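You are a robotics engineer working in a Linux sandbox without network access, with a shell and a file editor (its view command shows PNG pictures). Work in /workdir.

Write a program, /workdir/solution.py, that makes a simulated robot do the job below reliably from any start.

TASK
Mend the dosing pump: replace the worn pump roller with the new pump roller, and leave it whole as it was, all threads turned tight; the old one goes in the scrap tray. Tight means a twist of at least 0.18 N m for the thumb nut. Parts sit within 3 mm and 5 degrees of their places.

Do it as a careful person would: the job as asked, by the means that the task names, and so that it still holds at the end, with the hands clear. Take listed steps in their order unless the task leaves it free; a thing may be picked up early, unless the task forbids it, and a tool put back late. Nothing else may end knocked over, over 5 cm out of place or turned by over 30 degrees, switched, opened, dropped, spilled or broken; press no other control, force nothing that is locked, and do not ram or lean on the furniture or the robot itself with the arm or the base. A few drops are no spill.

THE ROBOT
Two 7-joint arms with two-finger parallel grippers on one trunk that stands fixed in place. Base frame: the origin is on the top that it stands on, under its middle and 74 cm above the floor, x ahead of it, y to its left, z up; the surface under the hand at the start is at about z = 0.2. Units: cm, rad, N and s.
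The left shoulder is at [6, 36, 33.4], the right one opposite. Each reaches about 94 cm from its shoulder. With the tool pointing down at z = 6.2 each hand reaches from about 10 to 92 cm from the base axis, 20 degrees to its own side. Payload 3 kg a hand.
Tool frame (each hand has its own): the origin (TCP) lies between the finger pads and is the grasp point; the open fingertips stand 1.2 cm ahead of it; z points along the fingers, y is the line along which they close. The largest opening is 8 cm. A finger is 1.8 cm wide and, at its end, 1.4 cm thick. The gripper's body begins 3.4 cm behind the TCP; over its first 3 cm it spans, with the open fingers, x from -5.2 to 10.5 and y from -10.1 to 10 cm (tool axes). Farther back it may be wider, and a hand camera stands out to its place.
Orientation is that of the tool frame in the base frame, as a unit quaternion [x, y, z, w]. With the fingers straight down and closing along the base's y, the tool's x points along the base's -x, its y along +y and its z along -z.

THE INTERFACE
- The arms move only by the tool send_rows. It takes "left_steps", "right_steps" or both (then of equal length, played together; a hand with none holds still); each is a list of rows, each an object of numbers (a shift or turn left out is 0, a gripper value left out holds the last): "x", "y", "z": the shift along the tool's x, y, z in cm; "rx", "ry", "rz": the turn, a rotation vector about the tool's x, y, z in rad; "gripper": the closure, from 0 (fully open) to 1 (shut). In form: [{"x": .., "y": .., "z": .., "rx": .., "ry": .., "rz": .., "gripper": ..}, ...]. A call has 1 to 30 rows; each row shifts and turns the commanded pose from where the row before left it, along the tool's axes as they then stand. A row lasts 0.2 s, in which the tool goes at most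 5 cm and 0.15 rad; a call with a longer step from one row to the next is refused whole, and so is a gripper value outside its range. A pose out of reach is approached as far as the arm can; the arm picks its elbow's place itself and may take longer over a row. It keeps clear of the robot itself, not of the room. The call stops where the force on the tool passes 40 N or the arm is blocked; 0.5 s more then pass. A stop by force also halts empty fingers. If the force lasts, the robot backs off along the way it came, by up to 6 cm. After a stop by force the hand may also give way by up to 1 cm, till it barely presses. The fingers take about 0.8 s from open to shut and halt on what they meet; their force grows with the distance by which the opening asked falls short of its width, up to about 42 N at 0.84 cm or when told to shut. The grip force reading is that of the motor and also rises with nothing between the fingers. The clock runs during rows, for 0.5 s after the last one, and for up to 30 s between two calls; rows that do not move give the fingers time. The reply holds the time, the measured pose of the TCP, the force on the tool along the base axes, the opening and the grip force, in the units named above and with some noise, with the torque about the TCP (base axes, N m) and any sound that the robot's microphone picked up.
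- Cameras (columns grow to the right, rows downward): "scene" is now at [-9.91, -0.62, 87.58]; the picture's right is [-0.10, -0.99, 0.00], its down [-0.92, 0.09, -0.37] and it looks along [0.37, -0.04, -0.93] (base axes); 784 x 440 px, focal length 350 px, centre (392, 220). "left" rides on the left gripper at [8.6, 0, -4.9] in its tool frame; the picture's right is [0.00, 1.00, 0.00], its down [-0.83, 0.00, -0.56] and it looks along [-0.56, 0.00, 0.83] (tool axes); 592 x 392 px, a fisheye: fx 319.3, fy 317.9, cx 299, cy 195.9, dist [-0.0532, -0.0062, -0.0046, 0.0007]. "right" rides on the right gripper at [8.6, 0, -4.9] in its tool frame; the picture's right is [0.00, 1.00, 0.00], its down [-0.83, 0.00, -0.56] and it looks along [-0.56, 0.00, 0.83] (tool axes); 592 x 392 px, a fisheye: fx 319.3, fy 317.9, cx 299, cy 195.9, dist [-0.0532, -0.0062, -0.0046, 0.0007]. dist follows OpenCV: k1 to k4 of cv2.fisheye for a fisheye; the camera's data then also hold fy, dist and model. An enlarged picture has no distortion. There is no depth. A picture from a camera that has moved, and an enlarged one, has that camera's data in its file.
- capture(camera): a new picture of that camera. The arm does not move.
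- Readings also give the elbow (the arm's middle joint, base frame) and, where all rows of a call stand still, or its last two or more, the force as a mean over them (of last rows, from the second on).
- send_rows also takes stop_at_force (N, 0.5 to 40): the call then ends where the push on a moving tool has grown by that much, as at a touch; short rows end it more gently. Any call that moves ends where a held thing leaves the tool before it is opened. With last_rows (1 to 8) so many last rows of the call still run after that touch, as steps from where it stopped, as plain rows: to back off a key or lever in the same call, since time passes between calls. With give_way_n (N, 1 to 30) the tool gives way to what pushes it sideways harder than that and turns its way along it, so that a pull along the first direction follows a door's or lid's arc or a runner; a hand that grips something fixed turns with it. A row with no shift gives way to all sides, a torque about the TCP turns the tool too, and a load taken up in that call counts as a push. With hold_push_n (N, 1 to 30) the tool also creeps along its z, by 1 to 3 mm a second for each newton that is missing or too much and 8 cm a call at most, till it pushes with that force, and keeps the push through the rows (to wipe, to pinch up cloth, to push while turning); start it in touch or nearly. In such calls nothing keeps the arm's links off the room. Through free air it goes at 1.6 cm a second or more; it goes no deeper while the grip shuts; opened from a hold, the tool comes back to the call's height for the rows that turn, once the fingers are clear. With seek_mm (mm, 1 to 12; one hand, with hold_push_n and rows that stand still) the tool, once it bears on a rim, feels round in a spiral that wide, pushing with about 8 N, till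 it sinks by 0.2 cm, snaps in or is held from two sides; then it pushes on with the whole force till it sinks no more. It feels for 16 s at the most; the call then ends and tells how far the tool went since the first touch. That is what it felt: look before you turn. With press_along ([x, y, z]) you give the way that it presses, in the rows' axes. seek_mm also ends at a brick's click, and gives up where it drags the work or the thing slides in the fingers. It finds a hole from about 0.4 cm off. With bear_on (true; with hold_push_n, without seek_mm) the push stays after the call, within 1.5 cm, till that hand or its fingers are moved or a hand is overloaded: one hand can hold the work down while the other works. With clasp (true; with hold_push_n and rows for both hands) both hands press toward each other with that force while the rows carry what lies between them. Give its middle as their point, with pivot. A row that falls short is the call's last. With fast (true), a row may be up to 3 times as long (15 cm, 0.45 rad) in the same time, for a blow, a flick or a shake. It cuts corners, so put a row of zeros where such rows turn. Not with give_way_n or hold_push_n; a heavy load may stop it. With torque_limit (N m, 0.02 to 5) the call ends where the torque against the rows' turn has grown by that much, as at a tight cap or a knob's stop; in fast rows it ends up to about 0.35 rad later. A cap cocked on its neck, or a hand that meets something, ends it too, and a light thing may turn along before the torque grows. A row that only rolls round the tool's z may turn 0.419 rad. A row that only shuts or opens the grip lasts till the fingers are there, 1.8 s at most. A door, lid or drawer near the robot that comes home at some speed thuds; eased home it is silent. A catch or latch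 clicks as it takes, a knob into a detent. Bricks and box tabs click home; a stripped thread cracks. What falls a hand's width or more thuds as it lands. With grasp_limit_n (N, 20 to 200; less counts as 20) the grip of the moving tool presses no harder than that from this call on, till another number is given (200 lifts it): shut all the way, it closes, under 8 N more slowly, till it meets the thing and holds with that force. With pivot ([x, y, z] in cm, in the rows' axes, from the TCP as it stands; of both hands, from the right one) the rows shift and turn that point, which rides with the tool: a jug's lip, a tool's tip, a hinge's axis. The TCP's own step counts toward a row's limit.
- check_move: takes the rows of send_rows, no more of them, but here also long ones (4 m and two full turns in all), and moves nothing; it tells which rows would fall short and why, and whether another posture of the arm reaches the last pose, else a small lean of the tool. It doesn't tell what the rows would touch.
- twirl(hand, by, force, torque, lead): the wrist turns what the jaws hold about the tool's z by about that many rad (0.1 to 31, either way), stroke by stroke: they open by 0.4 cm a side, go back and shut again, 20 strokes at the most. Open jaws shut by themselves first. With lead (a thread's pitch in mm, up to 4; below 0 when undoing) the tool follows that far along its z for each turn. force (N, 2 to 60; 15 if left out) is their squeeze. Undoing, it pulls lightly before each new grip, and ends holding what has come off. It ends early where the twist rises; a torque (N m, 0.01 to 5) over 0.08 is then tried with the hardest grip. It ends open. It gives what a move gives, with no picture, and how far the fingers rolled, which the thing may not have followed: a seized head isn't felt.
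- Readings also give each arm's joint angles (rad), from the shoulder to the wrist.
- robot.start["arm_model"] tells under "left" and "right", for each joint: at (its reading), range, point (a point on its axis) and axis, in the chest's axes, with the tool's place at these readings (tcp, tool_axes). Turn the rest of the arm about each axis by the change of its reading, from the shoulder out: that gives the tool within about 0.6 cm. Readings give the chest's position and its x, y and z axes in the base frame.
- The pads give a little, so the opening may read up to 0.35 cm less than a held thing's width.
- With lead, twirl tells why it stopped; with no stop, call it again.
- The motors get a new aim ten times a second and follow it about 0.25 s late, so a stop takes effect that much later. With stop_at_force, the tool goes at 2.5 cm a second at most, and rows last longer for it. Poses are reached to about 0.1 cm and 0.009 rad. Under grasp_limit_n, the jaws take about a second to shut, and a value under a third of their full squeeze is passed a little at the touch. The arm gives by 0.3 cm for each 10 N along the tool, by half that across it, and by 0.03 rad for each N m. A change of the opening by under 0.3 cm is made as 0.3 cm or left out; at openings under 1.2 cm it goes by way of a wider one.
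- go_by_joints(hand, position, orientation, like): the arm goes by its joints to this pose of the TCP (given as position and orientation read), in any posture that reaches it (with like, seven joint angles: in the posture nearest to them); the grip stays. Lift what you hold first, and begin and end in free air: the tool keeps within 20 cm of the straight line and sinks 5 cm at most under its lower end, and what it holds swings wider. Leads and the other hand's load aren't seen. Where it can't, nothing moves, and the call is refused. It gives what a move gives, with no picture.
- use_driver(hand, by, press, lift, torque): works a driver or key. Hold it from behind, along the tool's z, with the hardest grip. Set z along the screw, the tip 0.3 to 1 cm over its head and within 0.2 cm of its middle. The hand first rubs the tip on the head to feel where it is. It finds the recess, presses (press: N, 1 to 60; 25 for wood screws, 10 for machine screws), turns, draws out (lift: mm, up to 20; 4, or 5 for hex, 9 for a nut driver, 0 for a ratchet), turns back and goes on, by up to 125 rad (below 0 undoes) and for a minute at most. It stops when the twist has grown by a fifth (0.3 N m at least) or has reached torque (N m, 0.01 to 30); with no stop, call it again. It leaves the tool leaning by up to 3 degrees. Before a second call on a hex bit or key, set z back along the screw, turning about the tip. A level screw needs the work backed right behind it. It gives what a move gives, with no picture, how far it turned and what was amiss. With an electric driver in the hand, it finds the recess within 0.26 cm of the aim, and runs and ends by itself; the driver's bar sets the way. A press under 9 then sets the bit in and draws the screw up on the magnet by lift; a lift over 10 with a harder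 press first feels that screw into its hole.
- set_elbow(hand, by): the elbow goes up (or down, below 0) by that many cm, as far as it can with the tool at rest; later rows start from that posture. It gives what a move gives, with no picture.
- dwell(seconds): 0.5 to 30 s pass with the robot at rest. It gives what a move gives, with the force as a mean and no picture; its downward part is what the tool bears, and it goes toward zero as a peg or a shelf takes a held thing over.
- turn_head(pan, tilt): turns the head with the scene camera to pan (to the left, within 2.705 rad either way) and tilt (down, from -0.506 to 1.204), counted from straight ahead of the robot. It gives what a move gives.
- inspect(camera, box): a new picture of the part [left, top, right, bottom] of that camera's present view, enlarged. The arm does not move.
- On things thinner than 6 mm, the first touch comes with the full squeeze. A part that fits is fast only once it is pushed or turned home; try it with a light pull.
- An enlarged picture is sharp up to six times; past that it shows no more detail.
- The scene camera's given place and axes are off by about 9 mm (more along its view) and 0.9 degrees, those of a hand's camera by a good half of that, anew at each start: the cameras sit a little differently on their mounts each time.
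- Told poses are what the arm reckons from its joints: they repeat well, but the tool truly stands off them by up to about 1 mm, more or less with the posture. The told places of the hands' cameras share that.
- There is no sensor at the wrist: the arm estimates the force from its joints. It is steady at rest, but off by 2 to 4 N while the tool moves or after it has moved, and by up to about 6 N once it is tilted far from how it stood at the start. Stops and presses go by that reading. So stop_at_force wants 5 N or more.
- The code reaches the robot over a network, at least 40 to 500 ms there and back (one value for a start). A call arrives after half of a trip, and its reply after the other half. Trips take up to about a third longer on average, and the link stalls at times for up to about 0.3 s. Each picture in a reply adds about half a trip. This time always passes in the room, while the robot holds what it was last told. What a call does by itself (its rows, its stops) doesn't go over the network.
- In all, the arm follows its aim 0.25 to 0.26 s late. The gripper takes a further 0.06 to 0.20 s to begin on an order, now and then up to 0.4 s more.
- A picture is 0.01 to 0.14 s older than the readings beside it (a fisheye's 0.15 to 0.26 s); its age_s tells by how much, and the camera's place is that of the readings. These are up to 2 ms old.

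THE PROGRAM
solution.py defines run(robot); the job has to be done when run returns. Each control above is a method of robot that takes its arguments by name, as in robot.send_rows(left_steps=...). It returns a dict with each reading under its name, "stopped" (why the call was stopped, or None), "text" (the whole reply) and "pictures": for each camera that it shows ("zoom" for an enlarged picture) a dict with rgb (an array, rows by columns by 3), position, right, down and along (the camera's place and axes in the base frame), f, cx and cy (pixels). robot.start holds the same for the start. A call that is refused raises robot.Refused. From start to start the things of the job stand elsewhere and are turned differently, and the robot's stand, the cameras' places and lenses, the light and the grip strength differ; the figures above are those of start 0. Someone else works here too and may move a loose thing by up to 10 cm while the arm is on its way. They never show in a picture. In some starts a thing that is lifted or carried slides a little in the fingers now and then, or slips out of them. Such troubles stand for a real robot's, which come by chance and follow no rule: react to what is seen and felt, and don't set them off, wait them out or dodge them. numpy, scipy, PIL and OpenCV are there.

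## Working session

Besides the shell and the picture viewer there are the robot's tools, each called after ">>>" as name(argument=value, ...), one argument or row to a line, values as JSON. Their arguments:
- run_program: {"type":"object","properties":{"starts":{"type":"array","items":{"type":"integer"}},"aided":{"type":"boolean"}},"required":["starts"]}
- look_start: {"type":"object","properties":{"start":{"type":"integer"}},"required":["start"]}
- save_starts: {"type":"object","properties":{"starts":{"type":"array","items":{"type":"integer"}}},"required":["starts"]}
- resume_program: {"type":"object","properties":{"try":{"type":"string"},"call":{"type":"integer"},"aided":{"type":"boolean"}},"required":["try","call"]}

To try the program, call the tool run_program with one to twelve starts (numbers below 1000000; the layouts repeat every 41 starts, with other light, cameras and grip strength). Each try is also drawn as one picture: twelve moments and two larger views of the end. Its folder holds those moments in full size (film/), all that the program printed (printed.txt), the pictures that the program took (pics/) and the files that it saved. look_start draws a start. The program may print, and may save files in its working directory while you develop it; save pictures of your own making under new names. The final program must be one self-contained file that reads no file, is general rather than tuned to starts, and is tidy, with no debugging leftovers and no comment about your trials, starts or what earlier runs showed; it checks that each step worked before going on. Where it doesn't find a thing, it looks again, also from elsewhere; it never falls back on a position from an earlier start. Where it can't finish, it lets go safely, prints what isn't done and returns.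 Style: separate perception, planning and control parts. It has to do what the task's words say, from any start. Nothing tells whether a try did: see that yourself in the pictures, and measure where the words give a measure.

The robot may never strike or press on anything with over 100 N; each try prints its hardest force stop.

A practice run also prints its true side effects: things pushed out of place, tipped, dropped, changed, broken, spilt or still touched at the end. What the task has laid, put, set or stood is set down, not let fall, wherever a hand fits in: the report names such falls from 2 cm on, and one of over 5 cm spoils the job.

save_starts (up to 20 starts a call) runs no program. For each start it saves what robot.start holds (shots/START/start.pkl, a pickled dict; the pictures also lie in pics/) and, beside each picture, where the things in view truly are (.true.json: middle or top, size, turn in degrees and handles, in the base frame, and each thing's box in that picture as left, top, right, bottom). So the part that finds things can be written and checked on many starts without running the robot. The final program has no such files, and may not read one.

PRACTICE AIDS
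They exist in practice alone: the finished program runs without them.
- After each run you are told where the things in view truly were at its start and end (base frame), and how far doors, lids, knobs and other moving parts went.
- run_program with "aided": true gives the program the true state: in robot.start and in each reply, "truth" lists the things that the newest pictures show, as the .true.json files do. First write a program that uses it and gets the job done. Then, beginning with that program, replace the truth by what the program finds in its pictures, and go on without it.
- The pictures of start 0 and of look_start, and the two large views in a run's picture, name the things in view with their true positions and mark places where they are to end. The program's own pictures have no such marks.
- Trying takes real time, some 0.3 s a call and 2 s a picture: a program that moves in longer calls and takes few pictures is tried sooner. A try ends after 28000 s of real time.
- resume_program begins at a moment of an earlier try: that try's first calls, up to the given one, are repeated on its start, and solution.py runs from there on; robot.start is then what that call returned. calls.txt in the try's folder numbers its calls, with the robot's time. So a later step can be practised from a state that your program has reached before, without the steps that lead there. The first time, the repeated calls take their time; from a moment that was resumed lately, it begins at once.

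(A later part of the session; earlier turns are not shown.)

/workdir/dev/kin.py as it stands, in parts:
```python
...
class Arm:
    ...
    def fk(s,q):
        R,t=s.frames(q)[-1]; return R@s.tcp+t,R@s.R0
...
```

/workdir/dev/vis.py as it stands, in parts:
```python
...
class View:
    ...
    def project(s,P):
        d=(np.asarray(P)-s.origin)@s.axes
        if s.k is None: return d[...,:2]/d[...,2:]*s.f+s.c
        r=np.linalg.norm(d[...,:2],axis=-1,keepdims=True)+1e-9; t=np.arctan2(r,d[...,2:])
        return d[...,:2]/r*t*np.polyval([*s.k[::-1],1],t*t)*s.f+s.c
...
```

View /workdir/dev/a.png

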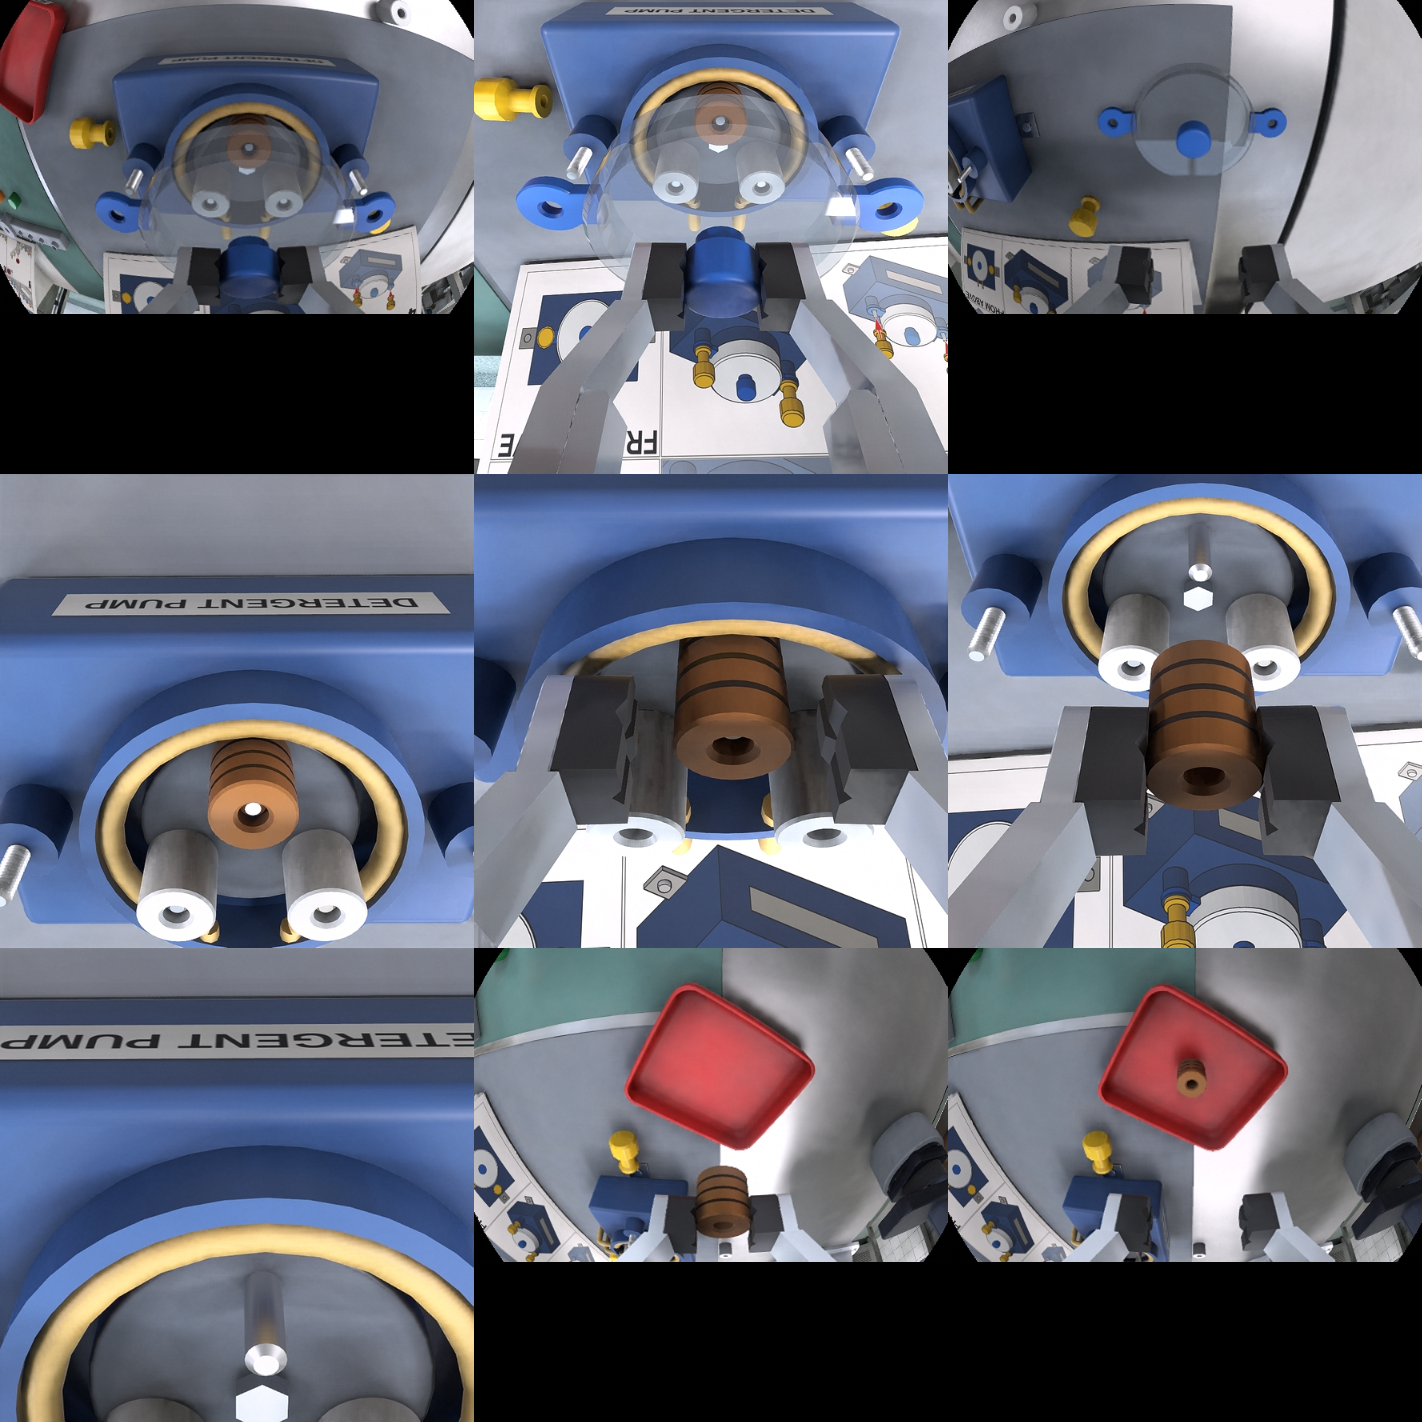

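```bash
cd /workdir && cat > dev/a.py <<'E'
import sys,re,json; sys.path.insert(0,'dev')
from kin import *
for s in (0,16,22):
    A=Arm(pickle.load(open(f'shots/{s}/start.pkl','rb')),'right')
    T=open(f'runs/007_start{s}/out.txt').read()
    a,b=T.split('PIC 16 nut held')
    q0=np.array(eval(re.findall(r'joint angles: (\[.*?\])',a)[-1])); q1=np.array(eval(re.findall(r"'like': (\[.*?\])",b)[0])); qs=np.array(eval(re.findall(r'joint angles: (\[.*?\])',b)[0]))
    t=(qs-q0)@(q1-q0)/((q1-q0)@(q1-q0)); print(q0,q1,qs,t,q0+t*(q1-q0)-qs)
    print(A.fk(q0+np.linspace(0,1,6)[:,None]*(q1-q0))[0].round(1).tolist())
for s in (28,22):
    T=open(f'runs/007_start{s}/out.txt').read()
    for k,m in enumerate(re.finditer(r'>> (\w+).*\n.*?position: (\[.*?\]).*joint angles: (\[.*?\])',T)):
        if k in (6,8,9,12,15,16,17,18,19,23,30,31,35,36,38): print(s,k,*m.groups())
import cv2
from vis import View
ims=[]
for s,box in ((5,(180,170,420,360)),(4,(420,110,660,300)),(2,(420,30,660,220))):
    d=pickle.load(open(f'shots/{s}/start.pkl','rb')); v=View(d['pictures']['scene'])
    t=[x for x in json.load(open(f'shots/{s}/pics/000_scene.true.json'))['things'] if x['name']=='dosing pump leaflet'][0]
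    im=cv2.resize(v.rgb[box[1]:box[3],box[0]:box[2]],None,fx=2.2,fy=2.2,interpolation=cv2.INTER_CUBIC); ims.append(im)
cv2.imwrite('dev/a.png',np.hstack(ims)[...,::-1])
L=[e for e in pickle.load(open('runs/006_start0/log.pkl','rb')) if e['tag']=='cal']
m=np.array([-0.354,-0.288,1.269,-0.001,0.004,0.008,0.009])
ims=[]
for i,z in ((8,0.2),(4,0.2),(8,5.2)):
    v=View(L[i]['pic'],m); k=8 if z<1 else 24
    X,Y=np.meshgrid(26+(264-np.arange(528))/k,10.5+(264-np.arange(528))/k,indexing='ij')
    uv=v.project(np.dstack([X,Y,X*0+z])).astype(np.float32); im=cv2.remap(v.rgb,uv[...,0],uv[...,1],cv2.INTER_CUBIC)
    st=40 if z<1 else 24
    im[24::st,::4]=255,0,255; im[::4,24::st]=255,0,255; ims.append(im)
cv2.imwrite('dev/a.png',np.vstack([cv2.imread('dev/a.png'),np.hstack(ims)[...,::-1]]))
E
python3 dev/a.py
```

```text
[-0.29  0.49  1.32  2.51 -0.82  0.68 -3.54] [ 0.88  0.11 -0.02  2.54  0.01  0.49 -0.72] [-0.11  0.37  1.14  2.54 -0.7   0.54 -3.11] 0.15518492964874578 [-0.    0.06 -0.02 -0.03  0.01  0.11  0.  ]
[[26.1, 4.5, 13.2], [26.3, 1.9, 9.4], [27.8, -0.1, 7.7], [30.4, -1.4, 8.0], [33.3, -1.7, 10.0], [36.0, -1.5, 13.2]]
[-0.29  0.49  1.32  2.51 -0.81  0.67 -3.55] [ 0.88  0.11 -0.03  2.54  0.01  0.49 -0.72] [ 0.11  0.32  0.82  2.57 -0.6   0.41 -2.55] 0.3540973620957445 [ 0.01  0.03  0.02 -0.05  0.08  0.2  -0.  ]
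[[25.9, 4.5, 13.2], [26.2, 2.0, 9.4], [27.9, -0.1, 7.7], [30.4, -1.3, 8.0], [33.3, -1.7, 10.0], [36.0, -1.5, 13.2]]
[-0.18  0.39  1.13  2.45 -0.64  0.61 -3.48] [ 0.73  0.18  0.05  2.43 -0.02  0.53 -0.78] [ 0.49  0.22  0.31  2.47 -0.14  0.47 -1.38] 0.7724682685980795 [ 0.03  0.01 -0.02 -0.04 -0.02  0.08 -0.01]
[[31.0, 4.6, 13.2], [32.2, 2.9, 11.1], [34.0, 1.3, 10.1], [36.2, 0.1, 10.2], [38.6, -0.9, 11.3], [41.0, -1.5, 13.2]]
28 6 go_by_joints [31.0, 41.51, 13.19] [-1.517, 0.22, 1.445, 2.658, 2.681, -0.503, -2.805]
28 8 send_rows [30.94, 41.5, 10.39] [-1.246, 0.272, 1.204, 2.683, 2.515, -0.436, -2.611]
28 9 send_rows [30.98, 41.44, 10.47] [-1.44, 0.478, 1.466, 2.754, 2.142, -0.572, -2.21]
28 12 send_rows [31.0, 41.45, 10.77] [-1.454, 0.466, 1.478, 2.749, 2.173, -0.569, -2.241]
28 15 send_rows [30.96, 41.45, 11.09] [-1.47, 0.457, 1.496, 2.747, 2.19, -0.571, -2.258]
28 16 twirl [31.01, 41.48, 11.7] [-1.051, 0.14, 0.916, 2.639, 2.876, -0.429, 1.677]
28 17 send_rows [31.02, 41.6, 13.23] [-1.386, 0.129, 1.25, 2.637, 2.878, -0.476, 1.672]
28 18 go_by_joints [30.97, 49.53, 13.26] [-1.494, 0.216, 1.115, 2.559, 2.749, -0.518, 1.532]
28 19 send_rows [30.99, 49.52, 4.14] [-0.853, 0.393, 0.532, 2.58, 2.409, -0.29, 1.932]
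28 23 send_rows [30.98, 49.5, 13.16] [-1.293, 0.168, 0.876, 2.546, 2.878, -0.503, 1.384]
28 30 twirl [31.02, 41.47, 11.31] [-1.213, 0.206, 1.138, 2.656, 2.683, -0.44, -1.253]
28 31 go_by_joints [31.02, 41.49, 13.82] [-1.566, 0.18, 1.475, 2.648, 2.763, -0.51, -1.347]
28 35 twirl [31.0, 41.51, 11.07] [-1.494, 0.469, 1.508, 2.747, 2.19, -0.569, -3.236]
28 36 twirl [31.0, 41.51, 11.0] [-1.485, 0.475, 1.485, 2.735, 2.211, -0.572, -3.286]
28 38 send_rows [31.02, 41.49, 13.22] [-1.401, 0.147, 1.257, 2.634, 2.878, -0.482, -0.625]
22 6 go_by_joints [31.02, 16.52, 13.2] [1.134, 0.391, -0.007, 2.101, 0.007, 0.653, 1.302]
22 8 send_rows [30.99, 16.52, 10.36] [1.131, 0.447, -0.005, 2.101, 0.007, 0.597, 1.302]
22 9 send_rows [30.95, 16.51, 10.46] [1.114, 0.443, 0.014, 2.107, -0.017, 0.59, 1.328]
22 12 send_rows [30.93, 16.52, 10.81] [1.103, 0.436, 0.024, 2.107, -0.019, 0.597, 1.325]
22 15 send_rows [30.97, 16.52, 11.06] [1.089, 0.435, 0.038, 2.1, -0.021, 0.613, 1.328]
22 16 twirl [31.0, 16.55, 11.78] [0.169, 0.735, 0.998, 2.047, -0.862, 0.846, -3.375]
22 17 send_rows [30.98, 16.53, 13.27] [0.147, 0.71, 1.03, 2.053, -0.836, 0.866, -3.391]
22 18 go_by_joints [40.0, 23.55, 13.23] [0.485, 0.794, 0.688, 1.628, -0.599, 0.937, -3.325]
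22 19 send_rows [39.88, 23.47, 4.12] [0.543, 0.949, 0.604, 1.593, -0.686, 0.82, -3.281]
22 23 send_rows [39.9, 23.44, 13.18] [0.475, 0.798, 0.7, 1.63, -0.606, 0.941, -3.32]
22 30 send_rows [30.99, 4.45, 10.76] [0.942, 0.213, 0.07, 2.484, -0.035, 0.445, 1.33]
22 31 send_rows [30.96, 4.44, 10.91] [0.922, 0.209, 0.089, 2.484, -0.04, 0.45, 1.332]
22 35 send_rows [30.98, 4.54, 13.22] [-0.176, 0.389, 1.134, 2.45, -0.644, 0.613, -3.48]
22 36 go_by_joints [38.43, -0.8, 11.23] [0.494, 0.218, 0.312, 2.471, -0.143, 0.468, -1.384]
22 38 send_rows [38.39, -0.74, 2.62] [0.578, 0.463, 0.195, 2.423, -0.309, 0.278, -1.26]
```

View /workdir/dev/a.png

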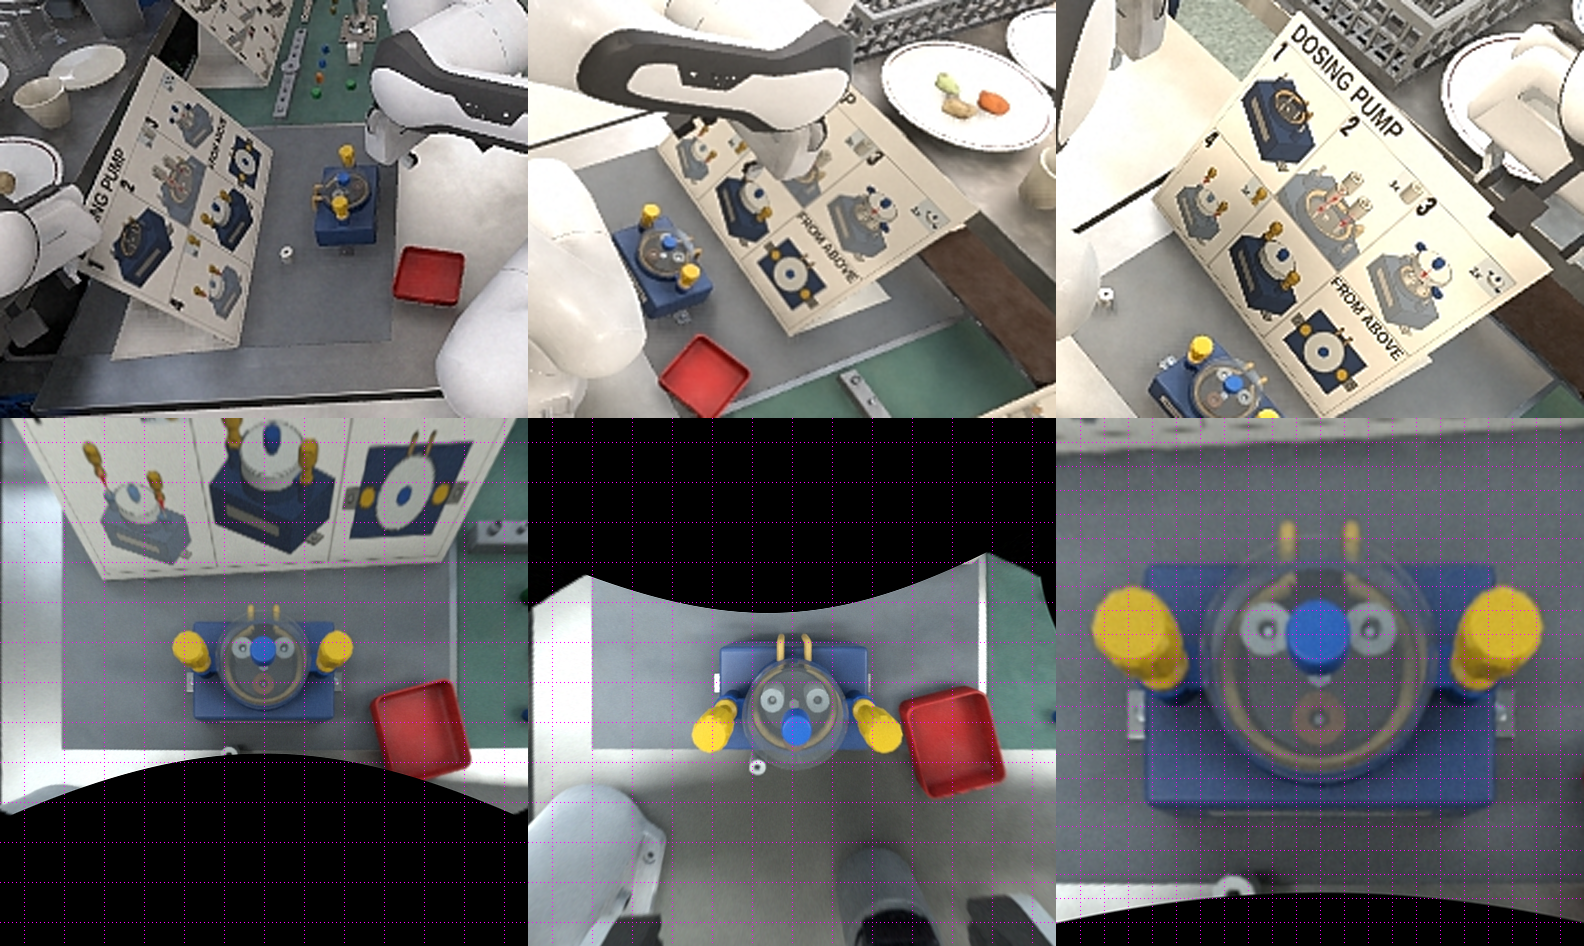

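```bash
cd /workdir; ls; ls dev runs; cat dev/kin.py; cat dev/base.py
```

```text
dev
pics
runs
shots
solution.py
start0
dev:
a.png
a.py
base.py
cal1.py
cam.py
kin.py
m0.png
m1.png
m2.png
m3.png
m4.png
map.py
mont.py
short.sh
summ.py
vis.py

runs:
003_start0
004_start0
005_start0
006_start0
006_start28
007_start0
007_start16
007_start22
007_start28
import numpy as np, pickle
from scipy.spatial.transform import Rotation as Rot
np.set_printoptions(precision=2,suppress=True,linewidth=170)
def unit(v): 
    v=np.asarray(v,float); return v/np.linalg.norm(v,axis=-1,keepdims=True)
def turn(axis, angle):
    return Rot.from_rotvec(np.multiply.outer(angle, axis)).as_matrix()
def apply(R,v): return np.einsum('...ij,...j->...i',R,v)
def down(yaw): return turn([0,0,1.],yaw)@np.diag([-1.,1,-1])
def angle_about(w,u,v):
    return np.arctan2(np.cross(u,v)@w,(u*v).sum(-1)-(u@w)*(v@w))
def two_turns(w1,w2,u,v,sign):
    c=w1@w2; a=(c*(u@w2)-v@w1)/(c*c-1); b=(c*(v@w1)-u@w2)/(c*c-1)
    n=np.cross(w1,w2)
    with np.errstate(invalid='ignore'):
        g=sign*np.sqrt(((u*u).sum(-1)-a*a-b*b-2*a*b*c)/(n@n))
    z=np.outer(a,w1)+np.outer(b,w2)+np.outer(g,n)
    return angle_about(w1,z,v),angle_about(w2,u,z)
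class Arm:
    def __init__(s,start,name):
        m=start['arm_model'][name]; C=np.array(start['chest axes']).T; c=np.array(start['chest position'])
        s.q0=np.array(m['at']); s.lim=np.array(m['range']); s.pt=np.array(m['point'])@C.T+c; s.ax=unit(np.array(m['axis'])@C.T)
        s.tcp=C@m['tcp']+c; s.R0=Rot.from_matrix(C@np.array(m['tool_axes']).T).as_matrix()
    def frames(s,q):
        q=np.atleast_2d(q); R=np.tile(np.eye(3),(len(q),1,1)); t=np.zeros((len(q),3)); out=[(R,t)]
        for j in range(7):
            Rj=turn(s.ax[j],q[:,j]-s.q0[j]); t=t+apply(R,s.pt[j]-Rj@s.pt[j]); R=R@Rj; out.append((R,t))
        return out
    def fk(s,q):
        R,t=s.frames(q)[-1]; return R@s.tcp+t,R@s.R0
    def ik(s,p,R,q7):
        q7,s56,s12=[a.ravel() for a in np.meshgrid(q7,[-1,1],[-1,1])]
        S,E,W=s.pt[1],s.pt[3],s.pt[5]; w=s.ax
        Rt=R@s.R0.T; tt=p-Rt@s.tcp
        R7=turn(w[6],s.q0[6]-q7); G=Rt@R7; g=tt+(s.pt[6]-R7@s.pt[6])@Rt.T
        d=np.linalg.norm(G@W+g-S,axis=1)
        a,b=np.linalg.norm(S-E),np.linalg.norm(W-E)
        with np.errstate(invalid='ignore'):
            inner=np.arccos((a*a+b*b-d*d)/(2*a*b))
        now=angle_about(w[3],W-E,S-E)
        d4=now-np.sign(now)*inner
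        ok=np.isfinite(d4); d4=np.nan_to_num(d4)
        R4=turn(w[3],d4)
        u=apply(G.transpose(0,2,1),S-g)-W; v=E+(S-E)@R4-W
        d5,d6=two_turns(w[4],w[5],unit(u),unit(v),s56)
        ok&=np.isfinite(d5); d5,d6=np.nan_to_num([d5,d6])
        A=G@(R4@turn(w[4],d5)@turn(w[5],d6)).transpose(0,2,1)
        d1,d2=two_turns(w[0],w[1],np.tile(w[2],(len(A),1)),A@w[2],s12)
        ok&=np.isfinite(d1); d1,d2=np.nan_to_num([d1,d2])
        B=(turn(w[0],d1)@turn(w[1],d2)).transpose(0,2,1)@A
        d3=angle_about(w[2],w[3],B@w[3])
        q=np.stack([d1,d2,d3,d4,d5,d6,q7-s.q0[6]],1)+s.q0
        mid=s.lim.mean(1); q=(q-mid+np.pi)%(2*np.pi)-np.pi+mid
        return q[ok&((q>s.lim[:,0])&(q<s.lim[:,1])).all(1)]
if __name__=='__main__':
    d=pickle.load(open('shots/0/start.pkl','rb'))
    for h in ('left','right'):
        A=Arm(d,h)
        for k in range(1,6):
            e=pickle.load(open(f'shots/{k}/start.pkl','rb'))
            p,R=A.fk(e[h+'_joint angles']); print(h,p[0]-e[h+'_position'],Rot.from_matrix(R[0].T@Rot.from_quat(e[h+'_orientation']).as_matrix()).magnitude())
    A=Arm(d,'right')
    q=[-0.374, 0.508, 1.412, 2.512, -0.829, 0.714, -3.395]
    p,R=A.fk(q); print(p,Rot.from_matrix(R).as_quat()); print(A.ik(p[0],R[0],[q[6]]))
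    A=Arm(d,'left')
    for P in ([28.8,35.5,8.2],[31,41.5,10.4],[31,35.5,17],[21.9,19,2.5]):
        print(P)
        Q=A.ik(np.array(P),down(0),np.arange(-3.6,2.07,0.3))
        Q=Q[Q[:,1]<0]
        F=A.frames(Q)
        for i,q in enumerate(Q): print('  ',q,'elbow',F[3][0][i]@A.pt[3]+F[3][1][i],'wrist',F[5][0][i]@A.pt[5]+F[5][1][i],np.minimum(q-A.lim[:,0],A.lim[:,1]-q)[:6].min().round(2))
import numpy as np, pickle
from scipy.spatial.transform import Rotation as Rot
np.set_printoptions(precision=3,suppress=True,linewidth=160)
def down(yaw):
    return Rot.from_euler('z',yaw).as_matrix()@np.diag([-1.,1,-1])
class H:
    def __init__(s,robot,name):
        s.r=robot;s.n=name;s.last=robot.start
    def call(s,fn,show=True,**k):
        r=getattr(s.r,fn)(**k)
        if s.n+'_position' in r: s.last=r
        if show:
            o='left' if s.n=='right' else 'right'
            print('>>',fn,{a:b for a,b in k.items() if 'steps' not in a},list(r.get('pictures',{})))
            print('   '+' | '.join(l for l in r['text'].split('\n') if not l.startswith((o,'chest','head',s.n+'_elbow'))).replace(s.n+'_',''))
        return r
    @property
    def p(s): return np.array(s.last[s.n+'_position'])
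    @property
    def R(s): return Rot.from_quat(s.last[s.n+'_orientation']).as_matrix()
    def rows(s,p,R=None,step=4.,turn=0.14,grip=None):
        p0,R0=s.p,s.R
        R=R0 if R is None else R
        d=np.array(p)-p0; rv=Rot.from_matrix(R0.T@R).as_rotvec()
        n=max(1,int(np.ceil(max(np.linalg.norm(d)/step,np.linalg.norm(rv)/turn))))
        out=[]
        for i in range(n):
            Ri=R0@Rot.from_rotvec(rv*i/n).as_matrix()
            v=Ri.T@d/n
            row=dict(zip(('x','y','z','rx','ry','rz'),map(float,[*v,*(rv/n)])))
            if grip is not None: row['gripper']=1-grip/8
            out.append(row)
        return out
    def send(s,rows,**k):
        for i in range(0,len(rows),30):
            r=s.call('send_rows',**{s.n+'_steps':rows[i:i+30]},**k)
            if r['stopped']: break
        return r
    def go(s,p,R=None,step=4.,grip=None,**k):
        return s.send(s.rows(p,R,step,grip=grip),**k)
    def grip(s,w,**k):
        return s.send([{'gripper':1-w/8}],**k)
def truth(r,name):
    t=r['truth']
    if isinstance(t,dict): t=t['things']
    return [x for x in t if x['name']==name]
def tell(r):
    t=r['truth']
    if isinstance(t,dict): t=t['things']
    for x in t:
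        if any(k in x['name'] for k in('roller','nut','cover')): print('      T',x['name'],x['centre'],x['yaw'],x['tilt'])
```

```bash
cd /workdir; cat dev/vis.py; cat dev/cal1.py; cat dev/mont.py; cat dev/short.sh; cat dev/summ.py
```

```text
import numpy as np, cv2, pickle
from scipy.spatial.transform import Rotation as Rot
from scipy.optimize import least_squares
np.set_printoptions(precision=3,suppress=True,linewidth=170)
class View:
    def __init__(s,pic,mount=np.zeros(6)):
        s.pic=pic; s.rgb=pic['rgb']
        ax=np.array([pic['right'],pic['down'],pic['along']]).T
        s.origin=np.array(pic['position'])+ax@mount[:3]; s.axes=ax@Rot.from_rotvec(mount[3:6]).as_matrix()
        s.f=np.array([pic['f'],pic.get('fy',pic['f'])])*(1+(mount[6] if len(mount)>6 else 0)); s.c=np.array([pic['cx'],pic['cy']])-0.5; s.k=pic.get('dist')
    def project(s,P):
        d=(np.asarray(P)-s.origin)@s.axes
        if s.k is None: return d[...,:2]/d[...,2:]*s.f+s.c
        r=np.linalg.norm(d[...,:2],axis=-1,keepdims=True)+1e-9; t=np.arctan2(r,d[...,2:])
        return d[...,:2]/r*t*np.polyval([*s.k[::-1],1],t*t)*s.f+s.c
def lathe(rings,at=(0,0)):
    a=np.linspace(0,2*np.pi,48,endpoint=False)
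    return np.concatenate([np.c_[at[0]+r*np.cos(a),at[1]+r*np.sin(a),np.full(48,z)] for z,r in rings])
def outline(view,pieces,place,spacing=3):
    hulls=[]
    for P in pieces:
        uv=view.project(place(P)).astype(np.float32); i=cv2.convexHull(uv,returnPoints=False)[:,0]; hulls.append((i,uv[i]))
    out=[]
    for k,(i,uv) in enumerate(hulls):
        e=np.roll(uv,-1,0)-uv; L=np.linalg.norm(e,axis=1)+1e-6; cum=np.r_[0,np.cumsum(L)]
        t=np.arange(0,cum[-1],spacing); j=np.searchsorted(cum,t,'right')-1; f=(t-cum[j])/L[j]
        n=np.c_[e[j,1],-e[j,0]]/L[j,None]; p=uv[j]+f[:,None]*e[j]
        for a in range(len(t)):
            if all(cv2.pointPolygonTest(h[1],tuple(map(float,p[a])),True)<-2 for m,h in enumerate(hulls) if m!=k):
                out.append((k,i[j[a]],i[(j[a]+1)%len(i)],f[a],*n[a]))
    return np.array(out)
def pts(pieces,o):
    return np.array([pieces[int(k)][int(a)]*(1-f)+pieces[int(k)][int(b)]*f for k,a,b,f in o[:,:4]])
def yellow(rgb):
    r,g,b=np.moveaxis(rgb.astype(np.float32),-1,0); return np.clip((np.minimum(r,g*1.25)-b)/(r+25),0,0.6)/0.6
def blue(rgb):
    r,g,b=np.moveaxis(rgb.astype(np.float32),-1,0); return np.clip((b-r)/(b+40),0,0.6)/0.6
def search(F,uv,n,k):
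    t=np.arange(-k-1,k+1.01,0.25); g=(uv[:,None]+t[None,:,None]*n[:,None]).astype(np.float32)
    p=cv2.remap(F,g[...,0],g[...,1],cv2.INTER_LINEAR,borderMode=cv2.BORDER_CONSTANT,borderValue=np.nan)
    d=np.nan_to_num(p[:,:-8]-p[:,8:]); j=d.argmax(1)
    return t[4:-4][j],d[np.arange(len(j)),j]
import sys; sys.path.insert(0,'dev')
from vis import *
L=[e for e in pickle.load(open('runs/006_start0/log.pkl','rb')) if e['tag']=='cal']
def shapes(g):
    nut=[lathe([(0,g[0]),(g[1],g[0])]),lathe([(g[1],g[2]),(g[3],g[2])]),lathe([(g[3],g[4]-.15),(g[3]+.15,g[4]),(3.45,g[4]),(3.6,g[5])])]
    knob=[lathe([(g[7],g[6]),(3.45,g[6]),(3.56,g[6]-.05),(3.6,g[6]-.15)])]
    return [nut,nut,knob]
g0=np.array([1.0,0.3,0.65,2.0,1.285,1.13,1.0,2.6])
C=np.array([[26,16.5,7.3],[26,4.5,7.3],[26,10.5,6.8]])
F=[(yellow(e['pic']['rgb']),)*2+(blue(e['pic']['rgb']),) for e in L]
m=np.zeros(7); g=g0.copy()
for it,k in enumerate((16,10,5,3,3)):
    obs=[]
    for i,e in enumerate(L):
        v=View(e['pic'],m)
        for j,sh in enumerate(shapes(g)):
            o=outline(v,sh,lambda P:P+C[j]); uv=v.project(pts(sh,o)+C[j]); t,s=search(F[i][j],uv,o[:,4:],k); ok=s>0.2
            obs.append((i,j,o[ok],(uv+t[:,None]*o[:,4:])[ok]))
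    def res(x):
        S=shapes(x[7:]); V=[View(e['pic'],x[:7]) for e in L]
        return np.concatenate([((V[i].project(pts(S[j],o)+C[j])-uv)*o[:,4:]).sum(1) for i,j,o,uv in obs]+[(x[7:]-g0)*(300 if it<2 else 3)])
    r=least_squares(res,np.r_[m,g],loss='soft_l1',f_scale=0.5,max_nfev=12); m,g=r.x[:7],r.x[7:]
    print(k,m,g,np.median(abs(r.fun)))
S=shapes(g)
for i,e in enumerate(L):
    ob=[(pts(S[j],o)+C[j],o[:,4:],uv) for a,j,o,uv in obs if a==i]; v=View(e['pic'],m)
    r=least_squares(lambda x:np.concatenate([((v.project(P+x)-uv)*n).sum(1) for P,n,uv in ob]),np.zeros(3),loss='soft_l1',f_scale=.5)
    p=e['pic']; ax=np.array([p['right'],p['down'],p['along']]).T
    Rc=np.array([[0,-.8267,-.5627],[1,0,0],[0,-.5627,.8267]]); Rt=ax@Rc.T
    tcp=p['position']-Rt@[8.6,0,-4.9]
    print(i,'shift',r.x,'res %.2f'%np.median(abs(r.fun)),'told-camtcp',e['state']['right_position']-tcp,Rot.from_matrix(Rot.from_quat(e['state']['right_orientation']).as_matrix()@Rt.T).as_rotvec())
ims=[]
for i in (2,10):
    im=cv2.resize(L[i]['pic']['rgb'],None,fx=3,fy=3,interpolation=cv2.INTER_CUBIC); v=View(L[i]['pic'],m)
    for a,j,o,uv in obs:
        if a==i:
            for p in v.project(pts(S[j],o)+C[j]): cv2.circle(im,tuple((p*3+1).round().astype(int)),1,(255,0,0),-1)
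    ims.append(im)
cv2.imwrite('dev/a.png',ims[1][450:900,300:1500,::-1])
import sys
from PIL import Image, ImageDraw
out=sys.argv[1]; cols=int(sys.argv[2]); files=sys.argv[3:]
ims=[Image.open(f).convert('RGB') for f in files]
w=max(i.width for i in ims);h=max(i.height for i in ims)
rows=(len(ims)+cols-1)//cols
M=Image.new('RGB',(w*cols,h*rows))
for k,(i,f) in enumerate(zip(ims,files)):
    ImageDraw.Draw(i).text((2,2),'/'.join(f.split('/')[-3:]),fill=(255,0,255))
    M.paste(i,(w*(k%cols),h*(k//cols)))
if M.width>1800: M=M.resize((1800,int(M.height*1800/M.width)),Image.LANCZOS)
M.save(out)
grep -v "T pump\|T worn" $1 | sed "s/| orientation[^|]*//; s/| mean force[^|]*//; s/| [a-z]* joints allow[^|]*//; s/'position.*//; s/| joint angles[^|]*//; s/time_s: //; s/position: //; s/ft_force: /F/; s/moment: /M/; s/grip_force/g/; s/'hand': //" | tr '\n' '~' | sed 's/~   /  /g' | tr '~' '\n'
import json,pickle,sys,glob,os
import numpy as np
for s in sorted(int(os.path.basename(p)) for p in glob.glob('shots/*')):
    d=pickle.load(open(f'shots/{s}/start.pkl','rb'))
    t=[]
    for c in ('scene','left','right'):
        t+=json.load(open(f'shots/{s}/pics/000_{c}.true.json'))['things']
    g=lambda n:[x for x in t if x['name']==n]
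    cov=g('pump cover'); new=[x for x in g('pump roller') if x['centre'][2]<4]; w=g('worn pump roller'); sc=g('doser scrap'); lf=g('dosing pump leaflet')
    c=cov[0] if cov else None
    def rel(p):
        a=np.radians(c['yaw']+90); v=np.array(p[:2])-c['centre'][:2]
        return np.round([np.cos(a)*v[0]+np.sin(a)*v[1],-np.sin(a)*v[0]+np.cos(a)*v[1]],1)
    print(s,'pump',c and (c['centre'],c['yaw']),'worn',w and rel(w[0]['centre']),'new',new and (new[0]['centre'],new[0]['tilt'],list(map(float,rel(new[0]['centre'])))),'tray',sc and sc[0]['top'],'leaf',lf and (list(map(float,rel(lf[0]['centre']))),lf[0]['yaw']))
```

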